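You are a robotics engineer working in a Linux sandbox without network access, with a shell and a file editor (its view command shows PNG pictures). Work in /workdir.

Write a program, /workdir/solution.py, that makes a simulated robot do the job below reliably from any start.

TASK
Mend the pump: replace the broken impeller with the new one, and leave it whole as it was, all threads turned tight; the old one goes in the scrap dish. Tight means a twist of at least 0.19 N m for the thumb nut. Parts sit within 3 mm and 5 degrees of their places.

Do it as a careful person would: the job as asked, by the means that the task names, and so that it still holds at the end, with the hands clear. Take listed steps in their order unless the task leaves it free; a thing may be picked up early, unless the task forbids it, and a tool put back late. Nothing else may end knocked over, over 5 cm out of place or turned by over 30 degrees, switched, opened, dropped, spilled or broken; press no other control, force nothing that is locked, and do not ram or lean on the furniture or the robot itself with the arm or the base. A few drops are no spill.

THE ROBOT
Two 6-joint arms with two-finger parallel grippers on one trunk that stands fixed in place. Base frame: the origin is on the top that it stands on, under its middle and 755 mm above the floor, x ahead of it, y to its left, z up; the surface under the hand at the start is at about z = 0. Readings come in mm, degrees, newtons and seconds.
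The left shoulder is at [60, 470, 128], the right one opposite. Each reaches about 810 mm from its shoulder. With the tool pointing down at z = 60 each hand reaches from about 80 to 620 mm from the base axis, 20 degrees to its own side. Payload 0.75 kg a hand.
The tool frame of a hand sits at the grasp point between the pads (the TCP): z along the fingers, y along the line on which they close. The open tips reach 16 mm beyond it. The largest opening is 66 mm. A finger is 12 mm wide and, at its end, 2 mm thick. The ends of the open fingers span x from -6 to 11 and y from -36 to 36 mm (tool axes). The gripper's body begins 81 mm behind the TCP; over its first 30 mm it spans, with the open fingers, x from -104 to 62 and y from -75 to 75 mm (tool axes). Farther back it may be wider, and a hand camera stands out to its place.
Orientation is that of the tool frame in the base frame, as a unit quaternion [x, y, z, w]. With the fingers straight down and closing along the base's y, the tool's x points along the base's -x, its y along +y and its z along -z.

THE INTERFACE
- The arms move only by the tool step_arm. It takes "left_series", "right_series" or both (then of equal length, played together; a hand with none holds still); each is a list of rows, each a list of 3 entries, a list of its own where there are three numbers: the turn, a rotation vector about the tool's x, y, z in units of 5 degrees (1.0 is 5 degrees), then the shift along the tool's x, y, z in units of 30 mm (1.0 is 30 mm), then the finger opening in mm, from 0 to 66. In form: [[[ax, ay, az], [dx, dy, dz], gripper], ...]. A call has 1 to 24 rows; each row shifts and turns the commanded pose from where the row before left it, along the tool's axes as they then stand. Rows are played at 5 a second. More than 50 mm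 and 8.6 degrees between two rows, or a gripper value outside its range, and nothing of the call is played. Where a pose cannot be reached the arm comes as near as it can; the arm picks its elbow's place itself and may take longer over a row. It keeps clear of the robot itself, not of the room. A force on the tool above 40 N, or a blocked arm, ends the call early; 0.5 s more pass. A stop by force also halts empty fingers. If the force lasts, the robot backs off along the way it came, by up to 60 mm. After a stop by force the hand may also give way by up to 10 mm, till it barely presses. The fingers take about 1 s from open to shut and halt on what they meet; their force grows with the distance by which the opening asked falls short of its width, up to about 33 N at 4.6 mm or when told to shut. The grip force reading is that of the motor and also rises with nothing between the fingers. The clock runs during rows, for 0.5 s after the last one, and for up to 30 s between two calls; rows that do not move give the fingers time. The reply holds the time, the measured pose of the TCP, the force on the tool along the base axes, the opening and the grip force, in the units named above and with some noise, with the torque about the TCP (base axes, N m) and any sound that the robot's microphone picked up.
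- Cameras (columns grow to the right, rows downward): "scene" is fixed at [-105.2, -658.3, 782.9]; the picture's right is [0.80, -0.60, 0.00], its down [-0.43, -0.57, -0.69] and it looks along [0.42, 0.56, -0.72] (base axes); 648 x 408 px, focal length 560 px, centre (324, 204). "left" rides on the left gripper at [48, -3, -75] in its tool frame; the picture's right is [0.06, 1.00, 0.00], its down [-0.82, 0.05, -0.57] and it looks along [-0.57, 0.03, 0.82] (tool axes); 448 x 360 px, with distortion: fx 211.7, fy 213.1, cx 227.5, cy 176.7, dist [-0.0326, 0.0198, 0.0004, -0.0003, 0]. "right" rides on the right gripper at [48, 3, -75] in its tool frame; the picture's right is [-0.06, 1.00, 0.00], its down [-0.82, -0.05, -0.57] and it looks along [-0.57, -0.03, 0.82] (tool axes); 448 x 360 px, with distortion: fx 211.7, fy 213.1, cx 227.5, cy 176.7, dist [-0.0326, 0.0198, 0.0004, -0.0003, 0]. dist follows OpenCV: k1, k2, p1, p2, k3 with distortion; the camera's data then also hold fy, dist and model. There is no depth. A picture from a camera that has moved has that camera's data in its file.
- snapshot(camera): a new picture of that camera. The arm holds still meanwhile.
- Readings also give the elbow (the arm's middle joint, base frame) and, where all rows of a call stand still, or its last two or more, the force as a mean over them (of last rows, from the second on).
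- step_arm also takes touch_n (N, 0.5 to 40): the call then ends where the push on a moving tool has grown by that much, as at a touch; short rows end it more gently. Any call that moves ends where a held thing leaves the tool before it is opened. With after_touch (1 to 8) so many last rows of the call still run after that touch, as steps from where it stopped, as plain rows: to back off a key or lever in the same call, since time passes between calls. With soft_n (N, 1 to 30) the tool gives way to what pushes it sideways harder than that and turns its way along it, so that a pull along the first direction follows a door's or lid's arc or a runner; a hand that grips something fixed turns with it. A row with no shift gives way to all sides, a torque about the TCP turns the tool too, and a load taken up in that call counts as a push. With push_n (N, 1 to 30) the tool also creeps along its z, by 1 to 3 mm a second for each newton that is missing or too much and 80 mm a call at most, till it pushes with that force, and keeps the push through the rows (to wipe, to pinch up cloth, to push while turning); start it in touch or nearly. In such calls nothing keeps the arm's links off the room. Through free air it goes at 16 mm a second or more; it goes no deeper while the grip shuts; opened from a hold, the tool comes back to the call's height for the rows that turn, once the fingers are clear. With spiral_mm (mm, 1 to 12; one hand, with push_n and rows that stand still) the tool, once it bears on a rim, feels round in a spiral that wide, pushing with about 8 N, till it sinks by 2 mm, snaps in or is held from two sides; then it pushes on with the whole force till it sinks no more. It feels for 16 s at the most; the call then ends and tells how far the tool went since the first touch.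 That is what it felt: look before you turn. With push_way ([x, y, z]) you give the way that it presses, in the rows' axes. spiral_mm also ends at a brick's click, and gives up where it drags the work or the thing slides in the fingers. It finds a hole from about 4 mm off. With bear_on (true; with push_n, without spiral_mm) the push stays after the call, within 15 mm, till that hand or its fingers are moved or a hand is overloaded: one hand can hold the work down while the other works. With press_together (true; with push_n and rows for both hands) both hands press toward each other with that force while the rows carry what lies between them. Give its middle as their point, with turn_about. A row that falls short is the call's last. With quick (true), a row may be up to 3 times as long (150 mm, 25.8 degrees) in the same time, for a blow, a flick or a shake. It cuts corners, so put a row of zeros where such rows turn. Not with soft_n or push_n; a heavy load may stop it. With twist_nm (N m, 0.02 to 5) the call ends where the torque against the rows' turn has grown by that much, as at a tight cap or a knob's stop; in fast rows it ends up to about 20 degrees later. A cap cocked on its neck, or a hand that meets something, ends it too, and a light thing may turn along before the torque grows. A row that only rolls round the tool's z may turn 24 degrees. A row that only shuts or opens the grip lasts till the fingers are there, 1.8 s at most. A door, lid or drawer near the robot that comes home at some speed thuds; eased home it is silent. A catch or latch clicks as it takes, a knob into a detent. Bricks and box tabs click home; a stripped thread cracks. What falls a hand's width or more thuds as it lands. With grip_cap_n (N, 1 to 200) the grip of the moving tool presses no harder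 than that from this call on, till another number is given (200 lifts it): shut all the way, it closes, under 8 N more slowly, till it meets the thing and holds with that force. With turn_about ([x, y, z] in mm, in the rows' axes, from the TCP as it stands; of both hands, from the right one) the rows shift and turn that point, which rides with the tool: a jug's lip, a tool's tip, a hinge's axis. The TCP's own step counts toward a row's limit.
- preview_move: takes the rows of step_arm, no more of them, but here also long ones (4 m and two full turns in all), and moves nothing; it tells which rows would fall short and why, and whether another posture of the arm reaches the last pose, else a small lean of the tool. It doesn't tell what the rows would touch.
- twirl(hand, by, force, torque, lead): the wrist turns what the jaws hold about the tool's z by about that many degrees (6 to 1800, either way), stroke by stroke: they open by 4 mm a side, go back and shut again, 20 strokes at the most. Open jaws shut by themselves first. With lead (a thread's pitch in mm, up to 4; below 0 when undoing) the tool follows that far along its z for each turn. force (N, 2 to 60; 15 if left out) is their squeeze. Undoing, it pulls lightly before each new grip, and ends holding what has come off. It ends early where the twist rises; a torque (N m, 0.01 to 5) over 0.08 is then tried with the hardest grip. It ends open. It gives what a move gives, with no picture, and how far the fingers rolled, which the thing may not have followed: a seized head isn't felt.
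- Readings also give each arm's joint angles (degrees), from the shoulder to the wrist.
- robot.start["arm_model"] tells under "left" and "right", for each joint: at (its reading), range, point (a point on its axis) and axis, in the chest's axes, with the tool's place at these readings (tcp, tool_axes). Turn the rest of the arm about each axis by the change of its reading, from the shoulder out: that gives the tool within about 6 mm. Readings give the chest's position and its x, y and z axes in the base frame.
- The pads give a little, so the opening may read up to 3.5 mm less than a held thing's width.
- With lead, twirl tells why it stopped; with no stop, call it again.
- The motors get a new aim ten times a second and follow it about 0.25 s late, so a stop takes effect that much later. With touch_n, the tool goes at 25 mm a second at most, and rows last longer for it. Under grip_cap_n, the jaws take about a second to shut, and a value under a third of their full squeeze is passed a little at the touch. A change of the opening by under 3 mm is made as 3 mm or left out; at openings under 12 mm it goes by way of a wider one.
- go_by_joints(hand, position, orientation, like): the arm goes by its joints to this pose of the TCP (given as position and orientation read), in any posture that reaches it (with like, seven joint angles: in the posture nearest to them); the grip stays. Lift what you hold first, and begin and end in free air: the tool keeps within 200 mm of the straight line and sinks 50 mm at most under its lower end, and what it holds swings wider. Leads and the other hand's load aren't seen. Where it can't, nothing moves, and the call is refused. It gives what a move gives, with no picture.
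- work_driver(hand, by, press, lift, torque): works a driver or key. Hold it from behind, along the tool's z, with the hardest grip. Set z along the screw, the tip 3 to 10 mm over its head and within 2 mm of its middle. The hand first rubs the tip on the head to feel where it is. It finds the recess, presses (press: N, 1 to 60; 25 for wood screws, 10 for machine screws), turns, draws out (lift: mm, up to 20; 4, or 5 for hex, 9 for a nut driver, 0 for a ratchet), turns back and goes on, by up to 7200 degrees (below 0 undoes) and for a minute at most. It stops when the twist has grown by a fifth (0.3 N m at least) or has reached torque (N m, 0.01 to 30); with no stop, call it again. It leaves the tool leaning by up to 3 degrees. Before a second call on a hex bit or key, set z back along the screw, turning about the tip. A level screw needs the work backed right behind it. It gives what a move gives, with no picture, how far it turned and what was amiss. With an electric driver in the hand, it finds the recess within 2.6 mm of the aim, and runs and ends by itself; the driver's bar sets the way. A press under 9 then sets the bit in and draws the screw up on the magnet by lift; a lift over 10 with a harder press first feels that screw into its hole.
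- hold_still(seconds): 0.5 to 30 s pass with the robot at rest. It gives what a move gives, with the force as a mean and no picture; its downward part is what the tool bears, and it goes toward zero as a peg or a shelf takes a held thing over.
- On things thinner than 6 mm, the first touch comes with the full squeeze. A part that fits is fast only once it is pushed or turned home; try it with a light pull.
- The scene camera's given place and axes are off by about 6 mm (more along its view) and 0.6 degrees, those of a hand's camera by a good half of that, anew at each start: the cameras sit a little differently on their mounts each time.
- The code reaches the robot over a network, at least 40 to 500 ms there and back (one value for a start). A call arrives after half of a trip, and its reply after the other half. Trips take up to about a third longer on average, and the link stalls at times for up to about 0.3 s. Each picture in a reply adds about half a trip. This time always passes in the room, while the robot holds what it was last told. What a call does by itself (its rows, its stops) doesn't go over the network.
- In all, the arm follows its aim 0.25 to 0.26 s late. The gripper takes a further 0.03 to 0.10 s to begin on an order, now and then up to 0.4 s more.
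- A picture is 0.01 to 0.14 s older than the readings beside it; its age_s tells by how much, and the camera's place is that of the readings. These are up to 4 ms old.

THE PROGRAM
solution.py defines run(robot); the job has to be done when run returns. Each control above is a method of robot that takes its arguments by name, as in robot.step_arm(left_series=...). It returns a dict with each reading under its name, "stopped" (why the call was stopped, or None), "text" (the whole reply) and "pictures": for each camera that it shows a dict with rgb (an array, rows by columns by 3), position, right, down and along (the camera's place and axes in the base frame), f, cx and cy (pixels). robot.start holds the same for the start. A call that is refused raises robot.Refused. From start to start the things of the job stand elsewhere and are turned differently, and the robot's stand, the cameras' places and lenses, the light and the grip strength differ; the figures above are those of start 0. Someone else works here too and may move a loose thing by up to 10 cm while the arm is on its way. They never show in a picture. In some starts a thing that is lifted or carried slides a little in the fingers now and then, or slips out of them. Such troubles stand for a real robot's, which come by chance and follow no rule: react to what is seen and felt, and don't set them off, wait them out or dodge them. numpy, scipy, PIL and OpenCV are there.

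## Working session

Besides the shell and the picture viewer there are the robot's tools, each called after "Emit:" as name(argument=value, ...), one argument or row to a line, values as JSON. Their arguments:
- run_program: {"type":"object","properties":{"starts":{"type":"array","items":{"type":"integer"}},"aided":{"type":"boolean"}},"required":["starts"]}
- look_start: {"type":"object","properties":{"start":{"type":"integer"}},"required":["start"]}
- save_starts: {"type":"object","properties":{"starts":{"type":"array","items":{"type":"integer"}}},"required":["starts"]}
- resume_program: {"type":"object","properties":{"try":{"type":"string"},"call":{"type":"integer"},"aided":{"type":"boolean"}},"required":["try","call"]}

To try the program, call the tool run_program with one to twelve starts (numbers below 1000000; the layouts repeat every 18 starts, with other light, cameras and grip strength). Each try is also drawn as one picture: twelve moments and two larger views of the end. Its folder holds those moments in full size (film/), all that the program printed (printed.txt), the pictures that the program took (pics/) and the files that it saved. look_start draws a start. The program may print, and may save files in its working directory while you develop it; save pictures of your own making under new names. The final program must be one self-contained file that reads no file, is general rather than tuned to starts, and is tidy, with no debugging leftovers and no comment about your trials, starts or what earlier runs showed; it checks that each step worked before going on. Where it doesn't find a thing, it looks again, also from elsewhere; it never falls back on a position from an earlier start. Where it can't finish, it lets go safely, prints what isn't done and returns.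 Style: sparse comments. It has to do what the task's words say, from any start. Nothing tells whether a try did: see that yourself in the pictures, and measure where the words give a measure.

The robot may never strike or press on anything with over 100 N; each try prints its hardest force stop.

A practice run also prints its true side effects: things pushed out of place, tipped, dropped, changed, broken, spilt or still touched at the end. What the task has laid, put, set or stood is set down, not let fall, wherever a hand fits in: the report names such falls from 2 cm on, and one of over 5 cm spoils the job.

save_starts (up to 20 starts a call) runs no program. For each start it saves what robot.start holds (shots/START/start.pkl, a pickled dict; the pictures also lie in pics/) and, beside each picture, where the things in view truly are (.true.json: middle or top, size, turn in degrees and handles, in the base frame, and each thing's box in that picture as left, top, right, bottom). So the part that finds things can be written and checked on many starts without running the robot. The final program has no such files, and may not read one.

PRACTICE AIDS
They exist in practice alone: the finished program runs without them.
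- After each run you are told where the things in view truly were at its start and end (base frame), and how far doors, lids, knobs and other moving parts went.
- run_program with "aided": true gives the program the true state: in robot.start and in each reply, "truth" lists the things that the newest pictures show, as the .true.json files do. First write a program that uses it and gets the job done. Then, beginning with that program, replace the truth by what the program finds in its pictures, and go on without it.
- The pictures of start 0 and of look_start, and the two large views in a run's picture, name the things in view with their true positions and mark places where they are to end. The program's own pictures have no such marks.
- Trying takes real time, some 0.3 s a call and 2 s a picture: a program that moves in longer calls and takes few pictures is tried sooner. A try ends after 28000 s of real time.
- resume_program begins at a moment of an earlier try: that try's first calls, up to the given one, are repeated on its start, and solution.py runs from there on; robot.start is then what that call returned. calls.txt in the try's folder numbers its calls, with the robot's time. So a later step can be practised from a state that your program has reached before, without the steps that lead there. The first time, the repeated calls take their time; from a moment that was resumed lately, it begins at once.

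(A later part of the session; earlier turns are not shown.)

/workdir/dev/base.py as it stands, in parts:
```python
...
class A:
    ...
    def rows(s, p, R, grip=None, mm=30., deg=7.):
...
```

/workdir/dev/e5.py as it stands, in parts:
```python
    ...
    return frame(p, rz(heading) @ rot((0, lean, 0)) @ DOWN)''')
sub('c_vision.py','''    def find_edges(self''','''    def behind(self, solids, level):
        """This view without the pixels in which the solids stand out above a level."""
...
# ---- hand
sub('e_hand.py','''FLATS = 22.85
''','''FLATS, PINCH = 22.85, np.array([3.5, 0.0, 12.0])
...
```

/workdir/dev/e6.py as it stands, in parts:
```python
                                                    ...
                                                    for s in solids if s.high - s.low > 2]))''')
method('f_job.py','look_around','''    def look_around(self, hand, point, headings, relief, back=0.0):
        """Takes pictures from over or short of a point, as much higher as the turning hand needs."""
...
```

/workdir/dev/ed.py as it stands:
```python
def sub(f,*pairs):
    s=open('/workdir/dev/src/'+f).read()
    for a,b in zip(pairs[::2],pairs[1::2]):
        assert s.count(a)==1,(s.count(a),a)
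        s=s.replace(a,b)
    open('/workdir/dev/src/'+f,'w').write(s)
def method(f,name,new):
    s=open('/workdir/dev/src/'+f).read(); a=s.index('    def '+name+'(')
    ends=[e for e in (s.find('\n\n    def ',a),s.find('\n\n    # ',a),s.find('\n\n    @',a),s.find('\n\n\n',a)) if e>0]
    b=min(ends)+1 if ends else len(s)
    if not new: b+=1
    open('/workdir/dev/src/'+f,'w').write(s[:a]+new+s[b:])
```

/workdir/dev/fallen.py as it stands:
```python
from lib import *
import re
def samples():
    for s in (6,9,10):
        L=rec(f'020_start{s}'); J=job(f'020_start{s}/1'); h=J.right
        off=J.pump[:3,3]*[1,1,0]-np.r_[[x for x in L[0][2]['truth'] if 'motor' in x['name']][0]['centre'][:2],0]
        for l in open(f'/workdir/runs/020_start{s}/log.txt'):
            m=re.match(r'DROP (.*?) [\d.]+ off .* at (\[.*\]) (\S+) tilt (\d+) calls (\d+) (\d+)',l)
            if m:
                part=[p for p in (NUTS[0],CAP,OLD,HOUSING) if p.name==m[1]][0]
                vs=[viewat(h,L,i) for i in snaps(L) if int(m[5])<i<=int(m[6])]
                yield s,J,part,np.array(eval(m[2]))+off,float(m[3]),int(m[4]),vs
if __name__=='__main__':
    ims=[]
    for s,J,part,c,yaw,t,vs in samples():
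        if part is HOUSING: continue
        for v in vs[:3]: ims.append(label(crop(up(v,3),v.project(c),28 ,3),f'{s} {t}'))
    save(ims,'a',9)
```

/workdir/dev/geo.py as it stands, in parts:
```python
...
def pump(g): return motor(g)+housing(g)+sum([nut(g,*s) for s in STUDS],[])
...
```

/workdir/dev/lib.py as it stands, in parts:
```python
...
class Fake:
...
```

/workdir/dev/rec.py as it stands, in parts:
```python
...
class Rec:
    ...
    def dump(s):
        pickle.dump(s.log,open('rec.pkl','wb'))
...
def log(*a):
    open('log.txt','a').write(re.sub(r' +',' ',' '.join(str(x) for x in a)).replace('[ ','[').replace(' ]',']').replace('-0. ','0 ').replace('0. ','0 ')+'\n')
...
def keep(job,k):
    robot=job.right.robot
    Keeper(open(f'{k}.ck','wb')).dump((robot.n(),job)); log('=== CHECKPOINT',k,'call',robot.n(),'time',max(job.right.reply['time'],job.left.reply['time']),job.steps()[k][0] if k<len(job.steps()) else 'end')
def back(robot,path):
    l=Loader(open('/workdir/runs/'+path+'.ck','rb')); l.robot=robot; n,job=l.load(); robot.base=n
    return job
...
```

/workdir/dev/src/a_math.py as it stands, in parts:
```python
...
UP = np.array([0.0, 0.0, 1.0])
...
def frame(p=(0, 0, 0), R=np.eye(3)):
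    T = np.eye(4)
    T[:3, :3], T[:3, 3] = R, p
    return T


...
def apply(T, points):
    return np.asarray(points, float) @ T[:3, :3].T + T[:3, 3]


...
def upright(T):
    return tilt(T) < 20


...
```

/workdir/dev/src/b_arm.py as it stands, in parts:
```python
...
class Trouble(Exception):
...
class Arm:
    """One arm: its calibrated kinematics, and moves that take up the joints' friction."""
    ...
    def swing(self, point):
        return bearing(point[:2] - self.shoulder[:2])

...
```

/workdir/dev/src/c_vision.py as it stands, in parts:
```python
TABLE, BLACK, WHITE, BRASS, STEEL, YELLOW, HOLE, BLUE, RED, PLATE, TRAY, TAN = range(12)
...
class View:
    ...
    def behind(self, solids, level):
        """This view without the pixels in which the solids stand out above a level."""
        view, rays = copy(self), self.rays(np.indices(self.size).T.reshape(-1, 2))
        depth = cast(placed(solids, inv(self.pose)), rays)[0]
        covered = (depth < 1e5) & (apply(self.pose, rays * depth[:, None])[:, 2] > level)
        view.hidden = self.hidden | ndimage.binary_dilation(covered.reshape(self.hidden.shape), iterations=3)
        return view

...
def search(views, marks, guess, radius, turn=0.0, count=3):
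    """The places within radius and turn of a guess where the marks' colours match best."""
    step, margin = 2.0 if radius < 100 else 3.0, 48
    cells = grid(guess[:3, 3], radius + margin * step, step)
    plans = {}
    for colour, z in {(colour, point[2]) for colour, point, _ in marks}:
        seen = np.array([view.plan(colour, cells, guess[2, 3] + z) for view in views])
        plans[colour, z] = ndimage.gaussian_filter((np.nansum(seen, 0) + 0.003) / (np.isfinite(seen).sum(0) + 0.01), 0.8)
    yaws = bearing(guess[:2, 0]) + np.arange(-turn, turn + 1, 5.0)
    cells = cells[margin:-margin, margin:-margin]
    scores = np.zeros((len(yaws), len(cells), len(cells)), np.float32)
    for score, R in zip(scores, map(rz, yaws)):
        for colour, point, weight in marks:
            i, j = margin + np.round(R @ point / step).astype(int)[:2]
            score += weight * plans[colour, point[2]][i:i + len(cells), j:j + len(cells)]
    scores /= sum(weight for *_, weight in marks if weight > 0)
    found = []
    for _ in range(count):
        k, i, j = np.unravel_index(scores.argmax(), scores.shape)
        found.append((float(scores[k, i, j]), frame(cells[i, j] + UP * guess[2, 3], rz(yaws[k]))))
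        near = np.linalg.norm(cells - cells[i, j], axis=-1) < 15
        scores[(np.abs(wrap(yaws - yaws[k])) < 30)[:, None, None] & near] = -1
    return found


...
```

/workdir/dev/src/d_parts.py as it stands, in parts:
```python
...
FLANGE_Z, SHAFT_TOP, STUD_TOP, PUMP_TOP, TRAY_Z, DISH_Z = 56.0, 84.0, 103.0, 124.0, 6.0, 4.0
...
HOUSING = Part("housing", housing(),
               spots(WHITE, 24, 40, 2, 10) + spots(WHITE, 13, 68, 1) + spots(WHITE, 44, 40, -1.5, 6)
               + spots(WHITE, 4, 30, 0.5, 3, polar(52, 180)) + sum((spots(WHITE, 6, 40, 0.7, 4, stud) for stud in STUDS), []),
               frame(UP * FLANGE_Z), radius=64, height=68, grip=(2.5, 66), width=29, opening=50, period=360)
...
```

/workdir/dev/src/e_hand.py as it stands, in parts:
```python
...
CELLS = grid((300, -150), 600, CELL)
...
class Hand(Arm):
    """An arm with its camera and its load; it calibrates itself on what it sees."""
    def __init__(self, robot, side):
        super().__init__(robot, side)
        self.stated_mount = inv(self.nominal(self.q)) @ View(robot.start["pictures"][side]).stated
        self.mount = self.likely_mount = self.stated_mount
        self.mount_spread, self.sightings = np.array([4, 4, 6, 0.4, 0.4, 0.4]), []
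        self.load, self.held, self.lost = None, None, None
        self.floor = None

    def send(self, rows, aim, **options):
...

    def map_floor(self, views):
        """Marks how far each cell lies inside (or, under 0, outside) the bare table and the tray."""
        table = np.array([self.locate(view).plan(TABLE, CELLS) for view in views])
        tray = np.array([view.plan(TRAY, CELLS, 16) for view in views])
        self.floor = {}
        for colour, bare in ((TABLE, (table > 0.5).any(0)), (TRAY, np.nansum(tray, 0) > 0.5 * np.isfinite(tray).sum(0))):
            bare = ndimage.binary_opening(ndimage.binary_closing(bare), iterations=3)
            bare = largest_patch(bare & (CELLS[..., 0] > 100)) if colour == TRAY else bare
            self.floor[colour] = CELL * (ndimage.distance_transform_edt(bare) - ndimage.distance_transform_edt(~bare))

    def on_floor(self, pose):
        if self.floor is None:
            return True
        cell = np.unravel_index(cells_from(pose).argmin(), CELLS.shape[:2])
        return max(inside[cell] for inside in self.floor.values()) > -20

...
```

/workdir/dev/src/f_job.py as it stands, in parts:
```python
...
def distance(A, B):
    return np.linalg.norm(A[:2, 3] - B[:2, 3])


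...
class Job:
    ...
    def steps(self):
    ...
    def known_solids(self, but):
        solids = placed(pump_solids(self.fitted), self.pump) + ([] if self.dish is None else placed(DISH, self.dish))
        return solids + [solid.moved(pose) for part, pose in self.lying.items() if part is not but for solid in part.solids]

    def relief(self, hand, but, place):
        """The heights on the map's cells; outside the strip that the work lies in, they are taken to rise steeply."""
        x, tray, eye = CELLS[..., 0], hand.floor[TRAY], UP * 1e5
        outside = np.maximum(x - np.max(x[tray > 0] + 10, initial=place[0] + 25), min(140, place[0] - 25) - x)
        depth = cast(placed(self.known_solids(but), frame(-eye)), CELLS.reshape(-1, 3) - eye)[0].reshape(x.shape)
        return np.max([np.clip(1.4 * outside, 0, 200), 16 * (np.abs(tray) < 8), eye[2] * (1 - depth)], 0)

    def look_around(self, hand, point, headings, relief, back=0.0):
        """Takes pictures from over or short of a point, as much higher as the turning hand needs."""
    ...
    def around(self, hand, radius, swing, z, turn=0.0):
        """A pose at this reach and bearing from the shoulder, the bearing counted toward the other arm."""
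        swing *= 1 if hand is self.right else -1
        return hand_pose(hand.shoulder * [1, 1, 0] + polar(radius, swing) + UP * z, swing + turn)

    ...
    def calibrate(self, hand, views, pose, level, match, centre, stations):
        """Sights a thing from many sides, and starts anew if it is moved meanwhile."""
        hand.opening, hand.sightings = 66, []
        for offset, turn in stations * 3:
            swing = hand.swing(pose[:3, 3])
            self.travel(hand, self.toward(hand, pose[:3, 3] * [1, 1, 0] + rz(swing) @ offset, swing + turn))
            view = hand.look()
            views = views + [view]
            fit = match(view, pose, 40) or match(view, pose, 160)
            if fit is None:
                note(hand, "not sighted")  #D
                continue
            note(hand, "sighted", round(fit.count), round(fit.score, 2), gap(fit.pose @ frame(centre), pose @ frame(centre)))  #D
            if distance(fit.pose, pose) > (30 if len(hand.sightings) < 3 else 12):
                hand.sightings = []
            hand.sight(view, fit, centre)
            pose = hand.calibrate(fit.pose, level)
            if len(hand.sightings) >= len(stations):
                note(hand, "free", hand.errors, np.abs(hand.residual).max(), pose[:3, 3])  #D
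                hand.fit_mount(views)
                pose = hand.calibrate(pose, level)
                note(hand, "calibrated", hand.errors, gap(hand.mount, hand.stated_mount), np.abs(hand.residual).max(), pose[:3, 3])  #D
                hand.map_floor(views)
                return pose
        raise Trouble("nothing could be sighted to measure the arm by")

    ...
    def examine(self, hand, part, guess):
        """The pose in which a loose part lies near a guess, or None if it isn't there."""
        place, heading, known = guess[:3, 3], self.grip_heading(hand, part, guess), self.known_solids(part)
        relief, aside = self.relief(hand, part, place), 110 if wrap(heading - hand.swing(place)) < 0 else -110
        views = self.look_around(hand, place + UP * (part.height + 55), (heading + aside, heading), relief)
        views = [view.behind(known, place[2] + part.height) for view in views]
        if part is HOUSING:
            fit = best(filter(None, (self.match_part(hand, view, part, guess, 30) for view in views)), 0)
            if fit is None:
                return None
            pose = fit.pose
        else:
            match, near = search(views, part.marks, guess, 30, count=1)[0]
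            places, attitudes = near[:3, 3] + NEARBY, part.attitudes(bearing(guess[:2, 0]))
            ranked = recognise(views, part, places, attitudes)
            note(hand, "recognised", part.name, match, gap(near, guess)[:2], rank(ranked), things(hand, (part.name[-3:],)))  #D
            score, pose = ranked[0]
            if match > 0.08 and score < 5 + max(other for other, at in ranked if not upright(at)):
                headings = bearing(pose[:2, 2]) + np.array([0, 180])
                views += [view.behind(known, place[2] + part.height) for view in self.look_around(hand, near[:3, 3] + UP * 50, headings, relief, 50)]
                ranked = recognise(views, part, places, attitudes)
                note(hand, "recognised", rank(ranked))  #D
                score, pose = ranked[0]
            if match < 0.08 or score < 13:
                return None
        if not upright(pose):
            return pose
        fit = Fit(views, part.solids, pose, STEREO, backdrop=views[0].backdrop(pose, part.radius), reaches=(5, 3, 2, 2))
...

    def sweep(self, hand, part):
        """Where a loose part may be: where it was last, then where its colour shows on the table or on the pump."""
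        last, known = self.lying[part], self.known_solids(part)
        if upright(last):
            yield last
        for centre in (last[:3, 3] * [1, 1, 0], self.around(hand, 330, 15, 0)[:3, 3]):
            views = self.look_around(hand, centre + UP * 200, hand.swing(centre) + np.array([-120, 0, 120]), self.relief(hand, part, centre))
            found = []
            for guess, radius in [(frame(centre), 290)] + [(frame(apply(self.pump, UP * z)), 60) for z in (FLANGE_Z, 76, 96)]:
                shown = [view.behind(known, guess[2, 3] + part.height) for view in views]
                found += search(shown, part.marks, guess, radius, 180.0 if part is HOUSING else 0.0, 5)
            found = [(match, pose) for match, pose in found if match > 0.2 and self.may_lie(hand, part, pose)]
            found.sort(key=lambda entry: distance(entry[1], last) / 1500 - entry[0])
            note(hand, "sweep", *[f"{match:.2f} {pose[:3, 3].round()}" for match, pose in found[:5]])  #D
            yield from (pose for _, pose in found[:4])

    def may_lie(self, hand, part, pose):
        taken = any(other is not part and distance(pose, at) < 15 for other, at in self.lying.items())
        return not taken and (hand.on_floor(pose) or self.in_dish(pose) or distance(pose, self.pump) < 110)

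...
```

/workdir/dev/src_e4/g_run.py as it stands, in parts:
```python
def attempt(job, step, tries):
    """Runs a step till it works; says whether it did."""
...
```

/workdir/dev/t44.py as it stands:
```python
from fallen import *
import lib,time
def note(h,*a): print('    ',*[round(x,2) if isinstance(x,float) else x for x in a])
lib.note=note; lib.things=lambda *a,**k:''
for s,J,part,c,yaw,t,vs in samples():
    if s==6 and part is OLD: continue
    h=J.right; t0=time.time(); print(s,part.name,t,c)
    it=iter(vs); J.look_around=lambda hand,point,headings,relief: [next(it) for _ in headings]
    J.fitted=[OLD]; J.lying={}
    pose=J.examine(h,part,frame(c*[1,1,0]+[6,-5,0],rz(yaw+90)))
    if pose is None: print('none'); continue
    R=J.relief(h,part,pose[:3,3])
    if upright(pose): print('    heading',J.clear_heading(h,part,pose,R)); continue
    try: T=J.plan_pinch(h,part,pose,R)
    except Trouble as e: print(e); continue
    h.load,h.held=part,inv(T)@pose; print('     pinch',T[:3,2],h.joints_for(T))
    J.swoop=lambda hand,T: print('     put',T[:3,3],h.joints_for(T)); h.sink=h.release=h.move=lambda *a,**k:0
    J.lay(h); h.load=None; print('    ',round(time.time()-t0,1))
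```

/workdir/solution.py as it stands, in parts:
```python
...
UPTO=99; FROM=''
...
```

View /workdir/pics/a.png

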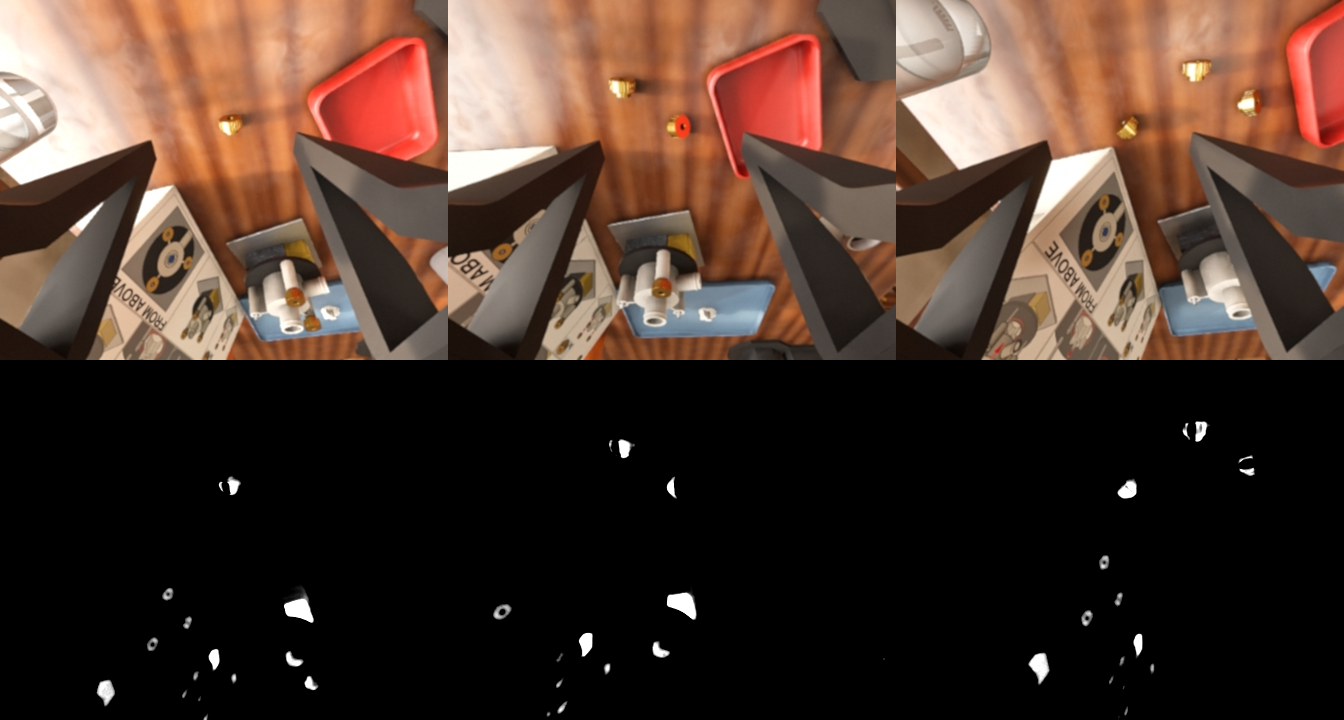

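```bash
cd /workdir/dev && cat > e7.py <<'E'
from ed import *
sub('c_vision.py','''        plans[colour, z] = ndimage.gaussian_filter((np.nansum(seen, 0) + 0.003) / (np.isfinite(seen).sum(0) + 0.01), 0.8)
''','''        mean = np.nan_to_num(seen[0], nan=0.3) if len(views) == 1 else np.nansum(seen, 0) / np.maximum(np.isfinite(seen).sum(0), 2)
        plans[colour, z] = ndimage.gaussian_filter(mean, 0.8)
''')
sub('e_hand.py','''    def map_floor(self, views):''','''    def map_floor(self, views, landmark):''','''ndimage.distance_transform_edt(~bare))
''','''ndimage.distance_transform_edt(~bare))
        self.far_edge = np.max(CELLS[self.floor[TRAY] > 0, 0] + 10, initial=landmark[0, 3] + 70)
''','''        self.floor = None
''','''        self.floor, self.far_edge = None, None
''','''        if self.floor is None:
            return True
''','')
sub('f_job.py','hand.map_floor(views)','hand.map_floor(views, pose)','x - np.max(x[tray > 0] + 10, initial=place[0] + 25)','x - max(hand.far_edge, place[0] + 25)',
'views = [view.behind(known, place[2] + part.height) for view in views]','views = [view.behind(known, place[2] + 8) for view in views]',
'views += [view.behind(known, place[2] + part.height) for','views += [view.behind(known, place[2] + 8) for')
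method('f_job.py','sweep','''    def sweep(self, hand, part):
        """Where a loose part may be: where it was last, then where its colour shows on the table or on the pump."""
        last, known = self.lying[part], self.known_solids(part)
        if upright(last):
            yield last
        for centre in (last[:3, 3] * [1, 1, 0], self.around(hand, 330, 15, 0)[:3, 3]):
            headings = hand.swing(centre) + np.array([-135, -45, 45, 135])
            views, found = self.look_around(hand, centre + UP * 200, headings, self.relief(hand, part, centre), 30), []
            for guess, radius in [(frame(centre), 290)] + [(frame(apply(self.pump, UP * z)), 60) for z in (FLANGE_Z, 76, 96)]:
                shown = [view.behind(known, guess[2, 3] + 8) for view in views]
                found += search(shown, part.marks, guess, radius, 180.0 if part is HOUSING else 0.0, 12)
            found = [(match - distance(pose, last) / 1000 - max(pose[0, 3] - hand.far_edge, 0) / 150, pose)
                     for match, pose in found if match > 0.12 and self.may_lie(hand, part, pose)]
            found.sort(key=lambda entry: -entry[0])
            note(hand, "sweep", *[f"{match:.2f} {pose[:3, 3].round()}" for match, pose in found[:5]])  #D
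            yield from (pose for _, pose in found[:4])
''')
E
python3 e7.py; cat > main2.py <<'E'
def run(robot):
    robot=Rec(robot); rng=np.random.default_rng(int(abs(robot.start['right_position'][0])*10)+UPTO); due=[0]
    plain=Hand.send
    def send(self,rows,aim,**o):
        if self.load and len(rows)>3 and not o and self.load not in job.fitted and due[0]>0 and np.abs(np.array([r[1] for r in rows])).sum()>.3:
            due[0]-=len(rows)
            if due[0]<=0:
                k=len(rows)+due[0]-1; w=min(self.width+14,66.); z=[[0,0,0],[0,0,0]]
                Arm.send(self,rows[:k]+[[r[0],r[1],w] for r in rows[k:k+2]]+[z+[w],z+[0.]],aim); self.aim,self.adrift=self.q,True
                self.lost,self.load=self.load,None; raise Trouble(f'the {self.lost.name} was DROPPED')
        return plain(self,rows,aim,**o)
    Hand.send=send
    try:
        job=back(robot,FROM) if FROM else Job(robot); first=int(FROM.split('/')[1]) if FROM else 0
        for k,(name,step) in enumerate(job.steps()):
            if first<=k:
                keep(job,k); due[0]=int(rng.integers(3,34)) if rng.random()<PDROP else 0
                if not attempt(job,step,4): log('GAVE UP',name); break
        else:
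            keep(job,k+1); log('DONE')
        due[0]=0; attempt(job,job.withdraw,3)
    except Exception:
        log(traceback.format_exc()); print('failed')
    finally:
        robot.dump()
PDROP=0.3
E
MAIN=main2.py ./mk.sh; python3 t44.py 2>&1 | tail -3
```

```text
    outside = np.maximum(x - max(hand.far_edge, place[0] + 25), min(140, place[0] - 25) - x)
                                 ^^^^^^^^^^^^^
AttributeError: 'Hand' object has no attribute 'far_edge'
```

```bash
cd /workdir/dev && cat >> lib.py <<'E'
def job(path):
    J=back(Fake(None),path)
    for h in (J.right,J.left):
        if not hasattr(h,'far_edge'): h.far_edge=440
    return J
E
sed -i 's/it=iter(vs); J.look_around=lambda hand,point,headings,relief:/it=iter(vs); J.look_around=lambda hand,point,headings,relief,back=0:/' t44.py; python3 t44.py 2>&1 | grep -v "plans\|pinch\|lay\|put" | sed 's/  */ /g;s/\[ /[/g' | cut -c1-120 | tail -32
```

```text
 heading -21.370553312600247
6 shaft cap 180 [422.78 -326.74 7. ]
 recognised shaft cap 0.92 [-8. 4.] 53:180/-122 38:0/58 21:90/180 at [420.8 -327.7 12. ] 
 recognised 48:180/-122 33:0/58 16:90/90 at [420.8 -327.7 12. ]
 4.3
9 thumb nut 180 [345.99 -433.15 8. ]
 recognised thumb nut 0.9 [-6. 6.] 63:180/75 33:0/-105 15:50/30 at [347. -433.1 17. ] 
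 recognised 58:180/75 35:0/-105 11:50/-150 at [347. -433.1 17. ]
 9.2
10 thumb nut 90 [342.22 -367.7 12. ]
 recognised thumb nut 0.48 [2. 2.] 26:90/-90 10:50/45 9:50/150 at [347.2 -360.9 11.6] 
 recognised 17:90/-90 9:50/0 7:0/82 at [347.2 -360.9 12.6]
 7.1
10 thumb nut 50 [287.22 -321.7 11. ]
 recognised thumb nut 0.13 [6. 4.] 41:50/-165 18:0/34 13:50/135 at [298.2 -321.6 6.1] 
 recognised 32:50/-165 9:0/34 4:50/45 at [298.2 -321.6 6.1]
 6.7
10 thumb nut 90 [420.22 -325.7 12. ]
 recognised thumb nut 0.61 [2. 6.] 29:90/-60 12:90/120 9:50/30 at [420.8 -317.3 11.6] 
 recognised 22:90/-60 10:90/120 3:50/15 at [420.8 -317.3 10.6]
 8.0
10 housing 0 [341.22 -431.7 34. ]
 found housing 416 0.83 [-0.15 -0.25 -0.48 0.02] [349.19 -434.03 1.2 ]
 heading -44.371524222134155
10 shaft cap 90 [414.22 -250.7 7. ]
 recognised shaft cap 0.91 [-6. 6.] 32:90/45 29:90/-135 24:0/46 at [412.3 -254.6 8. ] 
 recognised 25:90/-135 24:90/45 21:0/46 at [421.2 -245.7 8. ]
 2.7
10 broken impeller 129 [199.22 -140.7 12. ]
 recognised broken impeller 0.79 [-6. -2.] 69:129/30 17:112/30 11:180/-122 at [193.3 -146.2 18. ] 
 recognised 46:129/30 6:112/30 4:180/-122 at [193.3 -146.2 18. ]
 13.8
```

Emit:
run_program(
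  starts=[3,4,6,9,10,12,13,14],
  aided=true,
)

```text
start 3: the program ran to its end; ended at 1840 s after 1137 calls; force stops 0; side effects: none; picture: runs/022_start3/film.png
truly, at the start (base frame, mm): drain pump motor middle [226.0, -130.0, 52.0], turned -94.0 degrees; new impeller middle [294.0, 134.0, 16.0], turned -9.0 degrees; pump housing middle [225.0, -130.0, 90.0], turned -94.0 degrees; thumb nut middle [278.0, -134.0, 104.0], turned -94.0 degrees; thumb nut middle [208.0, -82.0, 104.0], turned -94.0 degrees; thumb nut middle [201.0, -176.0, 104.0], turned -94.0 degrees; pump scrap top [268.0, -354.0, 4.0], turned -111.0 degrees; scrap dish middle [268.0, -354.0, 15.0], turned -111.0 degrees; juice jug middle [635.0, 260.0, 65.0], turned 0.0 degrees; sparkling water jug middle [635.0, -460.0, 65.0], turned 0.0 degrees; large fountain tier middle [60.0, -140.0, 16.0], turned -81.0 degrees; drain pump leaflet middle [595.0, -100.0, 133.0], turned -90.0 degrees; pump spares tray middle [325.0, 150.0, 8.0], turned -90.0 degrees
truly, at the end (base frame, mm): drain pump motor middle [227.0, -138.0, 52.0], turned -97.0 degrees; new impeller middle [227.0, -137.0, 66.0], turned -95.0 degrees; pump housing middle [225.0, -138.0, 90.0], turned -97.0 degrees; thumb nut middle [279.0, -144.0, 104.0], turned 5.0 degrees; thumb nut middle [211.0, -88.0, 104.0], turned 77.0 degrees; thumb nut middle [200.0, -182.0, 104.0], turned 143.0 degrees; broken impeller middle [242.0, -361.0, 14.0], turned -100.0 degrees; pump scrap top [268.0, -354.0, 4.0], turned -111.0 degrees; scrap dish middle [268.0, -354.0, 15.0], turned -111.0 degrees; sparkling water jug middle [635.0, -460.0, 65.0], turned 0.0 degrees; juice jug middle [635.0, 260.0, 65.0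], turned 0.0 degrees; pump spares tray middle [325.0, 150.0, 8.0], turned -90.0 degrees
Trouble: the thumb nut was DROPPED
Trouble: the shaft cap was DROPPED
Trouble: the thumb nut doesn't go on
Trouble: the thumb nut was DROPPED
Trouble: the thumb nut doesn't go on
Trouble: the thumb nut isn't tight
Trouble: the thumb nut isn't tight
Trouble: the thumb nut isn't tight
Trouble: the thumb nut isn't tight

start 4: the program ran to its end; ended at 6 s after 8 calls; force stops 0; side effects: none; picture: runs/022_start4/film.png
truly, at the start (base frame, mm): drain pump motor middle [399.0, -138.0, 52.0], turned -91.0 degrees; new impeller middle [275.0, 110.0, 16.0], turned -90.0 degrees; pump housing middle [397.0, -138.0, 90.0], turned -91.0 degrees; thumb nut middle [451.0, -139.0, 104.0], turned -91.0 degrees; thumb nut middle [378.0, -90.0, 104.0], turned -91.0 degrees; thumb nut middle [376.0, -184.0, 104.0], turned -91.0 degrees; pump scrap top [251.0, -303.0, 4.0], turned -81.0 degrees; scrap dish middle [251.0, -303.0, 15.0], turned -81.0 degrees; juice jug middle [635.0, 260.0, 65.0], turned 0.0 degrees; drain pump leaflet middle [595.0, -100.0, 133.0], turned -90.0 degrees; large fountain tier middle [60.0, -140.0, 16.0], turned -81.0 degrees; sparkling water jug middle [635.0, -460.0, 65.0], turned 0.0 degrees; pump spares tray middle [325.0, 150.0, 8.0], turned -90.0 degrees
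truly, at the end (base frame, mm): drain pump motor middle [399.0, -138.0, 52.0], turned -91.0 degrees; pump housing middle [397.0, -138.0, 90.0], turned -91.0 degrees; thumb nut middle [451.0, -139.0, 104.0], turned -91.0 degrees; thumb nut middle [378.0, -90.0, 104.0], turned -91.0 degrees; thumb nut middle [376.0, -184.0, 104.0], turned -91.0 degrees; pump scrap top [251.0, -303.0, 4.0], turned -81.0 degrees; scrap dish middle [251.0, -303.0, 15.0], turned -81.0 degrees; sparkling water jug middle [635.0, -460.0, 65.0], turned 0.0 degrees; juice jug middle [635.0, 260.0, 65.0], turned 0.0 degrees; pump spares tray middle [325.0, 150.0, 8.0], turned -90.0 degrees
Trouble: 66.1 is not a number from 0 to 66
Trouble: 66.1 is not a number from 0 to 66
Trouble: 66.1 is not a number from 0 to 66
Trouble: 66.1 is not a number from 0 to 66

start 6: the program ran to its end; ended at 905 s after 472 calls; force stops 0; side effects: none; picture: runs/022_start6/film.png
truly, at the start (base frame, mm): drain pump motor middle [360.0, -120.0, 52.0], turned -53.0 degrees; new impeller middle [275.0, 110.0, 16.0], turned -90.0 degrees; pump housing middle [358.0, -121.0, 90.0], turned -53.0 degrees; thumb nut middle [401.0, -88.0, 104.0], turned -53.0 degrees; thumb nut middle [313.0, -96.0, 104.0], turned -53.0 degrees; thumb nut middle [371.0, -170.0, 104.0], turned -53.0 degrees; pump scrap top [264.0, -334.0, 4.0], turned -96.0 degrees; scrap dish middle [264.0, -334.0, 15.0], turned -96.0 degrees; sparkling water jug middle [635.0, -460.0, 65.0], turned 0.0 degrees; juice jug middle [635.0, 260.0, 65.0], turned 0.0 degrees; drain pump leaflet middle [595.0, -100.0, 133.0], turned -90.0 degrees; pump spares tray middle [325.0, 150.0, 8.0], turned -90.0 degrees
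truly, at the end (base frame, mm): drain pump motor middle [359.0, -120.0, 52.0], turned -52.0 degrees; new impeller middle [275.0, 110.0, 16.0], turned -90.0 degrees; pump housing middle [381.0, -191.0, 86.0], turned -6.0 degrees; shaft cap middle [359.0, -120.0, 83.0], turned -52.0 degrees; thumb nut middle [396.0, -386.0, 8.0], turned -76.0 degrees; thumb nut middle [361.0, -437.0, 8.0], turned -83.0 degrees; thumb nut middle [307.0, -467.0, 8.0], turned -44.0 degrees; broken impeller middle [359.0, -120.0, 66.0], turned -52.0 degrees; pump scrap top [264.0, -334.0, 4.0], turned -96.0 degrees; scrap dish middle [264.0, -334.0, 15.0], turned -96.0 degrees; sparkling water jug middle [635.0, -460.0, 65.0], turned 0.0 degrees; juice jug middle [635.0, 260.0, 65.0], turned 0.0 degrees; pump spares tray middle [325.0, 150.0, 8.0], turned -90.0 degrees
Trouble: the housing was DROPPED
Trouble: the housing can't be found
Trouble: the housing can't be found
Trouble: the housing can't be found

start 9: the program ran to its end; ended at 12 s after 10 calls; force stops 0; side effects: none; picture: runs/022_start9/film.png
truly, at the start (base frame, mm): drain pump motor middle [345.0, -124.0, 52.0], turned -40.0 degrees; new impeller middle [295.0, 135.0, 16.0], turned -178.0 degrees; pump housing middle [344.0, -125.0, 90.0], turned -40.0 degrees; thumb nut middle [379.0, -84.0, 104.0], turned -40.0 degrees; thumb nut middle [295.0, -110.0, 104.0], turned -40.0 degrees; thumb nut middle [367.0, -171.0, 104.0], turned -40.0 degrees; pump spares tray middle [324.0, 146.0, 8.0], turned -90.0 degrees; scrap dish middle [254.0, -317.0, 15.0], turned -106.0 degrees; sparkling water jug middle [619.0, -511.0, 65.0], turned 0.0 degrees; large fountain tier middle [60.0,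 -140.0, 16.0], turned -81.0 degrees; drain pump leaflet middle [595.0, -100.0, 133.0], turned -90.0 degrees
truly, at the end (base frame, mm): drain pump motor middle [345.0, -124.0, 52.0], turned -40.0 degrees; new impeller middle [295.0, 135.0, 16.0], turned -178.0 degrees; pump housing middle [344.0, -125.0, 90.0], turned -40.0 degrees; thumb nut middle [379.0, -84.0, 104.0], turned -40.0 degrees; thumb nut middle [295.0, -110.0, 104.0], turned -40.0 degrees; thumb nut middle [367.0, -171.0, 104.0], turned -40.0 degrees; pump scrap top [254.0, -317.0, 4.0], turned -106.0 degrees; scrap dish middle [254.0, -317.0, 15.0], turned -106.0 degrees; sparkling water jug middle [619.0, -511.0, 65.0], turned 0.0 degrees; juice jug middle [635.0, 260.0, 65.0], turned 0.0 degrees; pump spares tray middle [324.0, 146.0, 8.0], turned -90.0 degrees
Trouble: 66.1 is not a number from 0 to 66
Trouble: 66.1 is not a number from 0 to 66
Trouble: 66.1 is not a number from 0 to 66
Trouble: 66.1 is not a number from 0 to 66

start 10: the program ran to its end; ended at 1622 s after 653 calls; force stops 0; side effects: none; picture: runs/022_start10/film.png
truly, at the start (base frame, mm): drain pump motor middle [334.0, -107.0, 52.0], turned -80.0 degrees; new impeller middle [243.0, 151.0, 16.0], turned 32.0 degrees; pump housing middle [332.0, -107.0, 90.0], turned -80.0 degrees; thumb nut middle [385.0, -98.0, 104.0], turned -80.0 degrees; thumb nut middle [304.0, -64.0, 104.0], turned -80.0 degrees; thumb nut middle [320.0, -157.0, 104.0], turned -80.0 degrees; pump scrap top [196.0, -339.0, 4.0], turned -71.0 degrees; sparkling water jug middle [585.0, -460.0, 65.0], turned 0.0 degrees; scrap dish middle [196.0, -339.0, 15.0], turned -71.0 degrees; juice jug middle [585.0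, 260.0, 65.0], turned 0.0 degrees; drain pump leaflet middle [545.0, -100.0, 133.0], turned -90.0 degrees; pump spares tray middle [275.0, 150.0, 8.0], turned -90.0 degrees
truly, at the end (base frame, mm): drain pump motor middle [333.0, -107.0, 52.0], turned -80.0 degrees; new impeller middle [243.0, 151.0, 16.0], turned 32.0 degrees; pump housing middle [331.0, -108.0, 90.0], turned -80.0 degrees; thumb nut middle [353.0, -303.0, 8.0], turned -12.0 degrees; thumb nut middle [315.0, -155.0, 120.0], turned 93.0 degrees; thumb nut middle [320.0, -158.0, 104.0], turned -80.0 degrees; pump scrap top [196.0, -339.0, 4.0], turned -71.0 degrees; sparkling water jug middle [585.0, -460.0, 65.0], turned 0.0 degrees; scrap dish middle [196.0, -339.0, 15.0], turned -71.0 degrees; juice jug middle [585.0, 260.0, 65.0], turned 0.0 degrees; pump spares tray middle [275.0, 150.0, 8.0], turned -90.0 degrees
Trouble: the thumb nut was DROPPED
Trouble: the thumb nut was DROPPED
Trouble: the thumb nut can't be found
Trouble: the thumb nut can't be found
Trouble: the thumb nut can't be found

start 12: the program ran to its end; ended at 393 s after 192 calls; force stops 0; side effects: none; picture: runs/022_start12/film.png
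truly, at the start (base frame, mm): drain pump motor middle [336.0, -141.0, 52.0], turned -58.0 degrees; new impeller middle [233.0, 132.0, 16.0], turned -14.0 degrees; pump housing middle [334.0, -142.0, 90.0], turned -58.0 degrees; thumb nut middle [380.0, -113.0, 104.0], turned -58.0 degrees; thumb nut middle [292.0, -113.0, 104.0], turned -58.0 degrees; thumb nut middle [342.0, -192.0, 104.0], turned -58.0 degrees; pump scrap top [210.0, -331.0, 4.0], turned -98.0 degrees; juice jug middle [585.0, 260.0, 65.0], turned 0.0 degrees; scrap dish middle [210.0, -331.0, 15.0], turned -98.0 degrees; pump spares tray middle [275.0, 150.0, 8.0], turned -90.0 degrees; sparkling water jug middle [585.0, -460.0, 65.0], turned 0.0 degrees; drain pump leaflet middle [545.0, -100.0, 133.0], turned -90.0 degrees
truly, at the end (base frame, mm): drain pump motor middle [336.0, -141.0, 52.0], turned -58.0 degrees; new impeller middle [233.0, 132.0, 16.0], turned -14.0 degrees; pump housing middle [334.0, -142.0, 90.0], turned -58.0 degrees; thumb nut middle [435.0, -54.0, 12.0], turned 137.0 degrees; thumb nut middle [292.0, -113.0, 104.0], turned -58.0 degrees; thumb nut middle [342.0, -192.0, 104.0], turned -58.0 degrees; pump scrap top [210.0, -331.0, 4.0], turned -98.0 degrees; sparkling water jug middle [585.0, -460.0, 65.0], turned 0.0 degrees; scrap dish middle [210.0, -331.0, 15.0], turned -98.0 degrees; juice jug middle [585.0, 260.0, 65.0], turned 0.0 degrees; pump spares tray middle [275.0, 150.0, 8.0], turned -90.0 degrees
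Trouble: the thumb nut was DROPPED
Trouble: the thumb nut isn't on the pump
Trouble: the thumb nut lies where the hand can't get at it
Trouble: the thumb nut lies where the hand can't get at it

start 13: the program ran to its end; ended at 6 s after 8 calls; force stops 0; side effects: none; picture: runs/022_start13/film.png
truly, at the start (base frame, mm): drain pump motor middle [276.0, -110.0, 52.0], turned -126.0 degrees; new impeller middle [275.0, 110.0, 16.0], turned -90.0 degrees; pump housing middle [274.0, -109.0, 90.0], turned -126.0 degrees; thumb nut middle [318.0, -141.0, 104.0], turned -126.0 degrees; thumb nut middle [286.0, -59.0, 104.0], turned -126.0 degrees; thumb nut middle [230.0, -135.0, 104.0], turned -126.0 degrees; pump scrap top [245.0, -338.0, 4.0], turned -88.0 degrees; scrap dish middle [245.0, -338.0, 15.0], turned -88.0 degrees; sparkling water jug middle [635.0, -460.0, 65.0], turned 0.0 degrees; juice jug middle [635.0, 260.0, 65.0], turned 0.0 degrees; pump spares tray middle [325.0, 150.0, 8.0], turned -90.0 degrees
truly, at the end (base frame, mm): drain pump motor middle [276.0, -110.0, 52.0], turned -126.0 degrees; new impeller middle [275.0, 110.0, 16.0], turned -90.0 degrees; pump housing middle [274.0, -109.0, 90.0], turned -126.0 degrees; thumb nut middle [318.0, -141.0, 104.0], turned -126.0 degrees; thumb nut middle [286.0, -59.0, 104.0], turned -126.0 degrees; thumb nut middle [230.0, -135.0, 104.0], turned -126.0 degrees; pump scrap top [245.0, -338.0, 4.0], turned -88.0 degrees; scrap dish middle [245.0, -338.0, 15.0], turned -88.0 degrees; sparkling water jug middle [635.0, -460.0, 65.0], turned 0.0 degrees; juice jug middle [635.0, 260.0, 65.0], turned 0.0 degrees; pump spares tray middle [325.0, 150.0, 8.0], turned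 -90.0 degrees
Trouble: 66.1 is not a number from 0 to 66
Trouble: 66.1 is not a number from 0 to 66
Trouble: 66.1 is not a number from 0 to 66
Trouble: 66.1 is not a number from 0 to 66

start 14: the program ran to its end; ended at 2121 s after 1170 calls; force stops 0; side effects: none; picture: runs/022_start14/film.png
truly, at the start (base frame, mm): drain pump motor middle [360.0, -105.0, 52.0], turned -60.0 degrees; new impeller middle [285.0, 119.0, 16.0], turned -143.0 degrees; pump housing middle [359.0, -106.0, 90.0], turned -60.0 degrees; thumb nut middle [406.0, -80.0, 104.0], turned -60.0 degrees; thumb nut middle [318.0, -75.0, 104.0], turned -60.0 degrees; thumb nut middle [364.0, -157.0, 104.0], turned -60.0 degrees; pump scrap top [234.0, -347.0, 4.0], turned -62.0 degrees; scrap dish middle [234.0, -347.0, 15.0], turned -62.0 degrees; juice jug middle [635.0, 260.0, 65.0], turned 0.0 degrees; drain pump leaflet middle [595.0, -100.0, 133.0], turned -90.0 degrees; large fountain tier middle [60.0, -140.0, 16.0], turned -81.0 degrees; sparkling water jug middle [635.0, -460.0, 65.0], turned 0.0 degrees; pump spares tray middle [325.0, 150.0, 8.0], turned -90.0 degrees
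truly, at the end (base frame, mm): drain pump motor middle [358.0, -107.0, 52.0], turned -60.0 degrees; new impeller middle [358.0, -107.0, 66.0], turned 123.0 degrees; pump housing middle [356.0, -107.0, 90.0], turned -60.0 degrees; thumb nut middle [403.0, -81.0, 104.0], turned 48.0 degrees; thumb nut middle [315.0, -76.0, 104.0], turned -48.0 degrees; thumb nut middle [362.0, -158.0, 104.0], turned 46.0 degrees; broken impeller middle [234.0, -344.0, 14.0], turned -99.0 degrees; pump scrap top [234.0, -347.0, 4.0], turned -62.0 degrees; scrap dish middle [234.0, -347.0, 15.0], turned -62.0 degrees; sparkling water jug middle [635.0, -460.0, 65.0], turned 0.0 degrees; juice jug middle [635.0, 260.0, 65.0], turned 0.0 degrees; pump spares tray middle [325.0, 150.0, 8.0], turned -90.0 degrees
Trouble: the thumb nut was DROPPED
Trouble: the thumb nut was DROPPED
Trouble: the shaft cap was DROPPED
Trouble: the thumb nut was DROPPED
```

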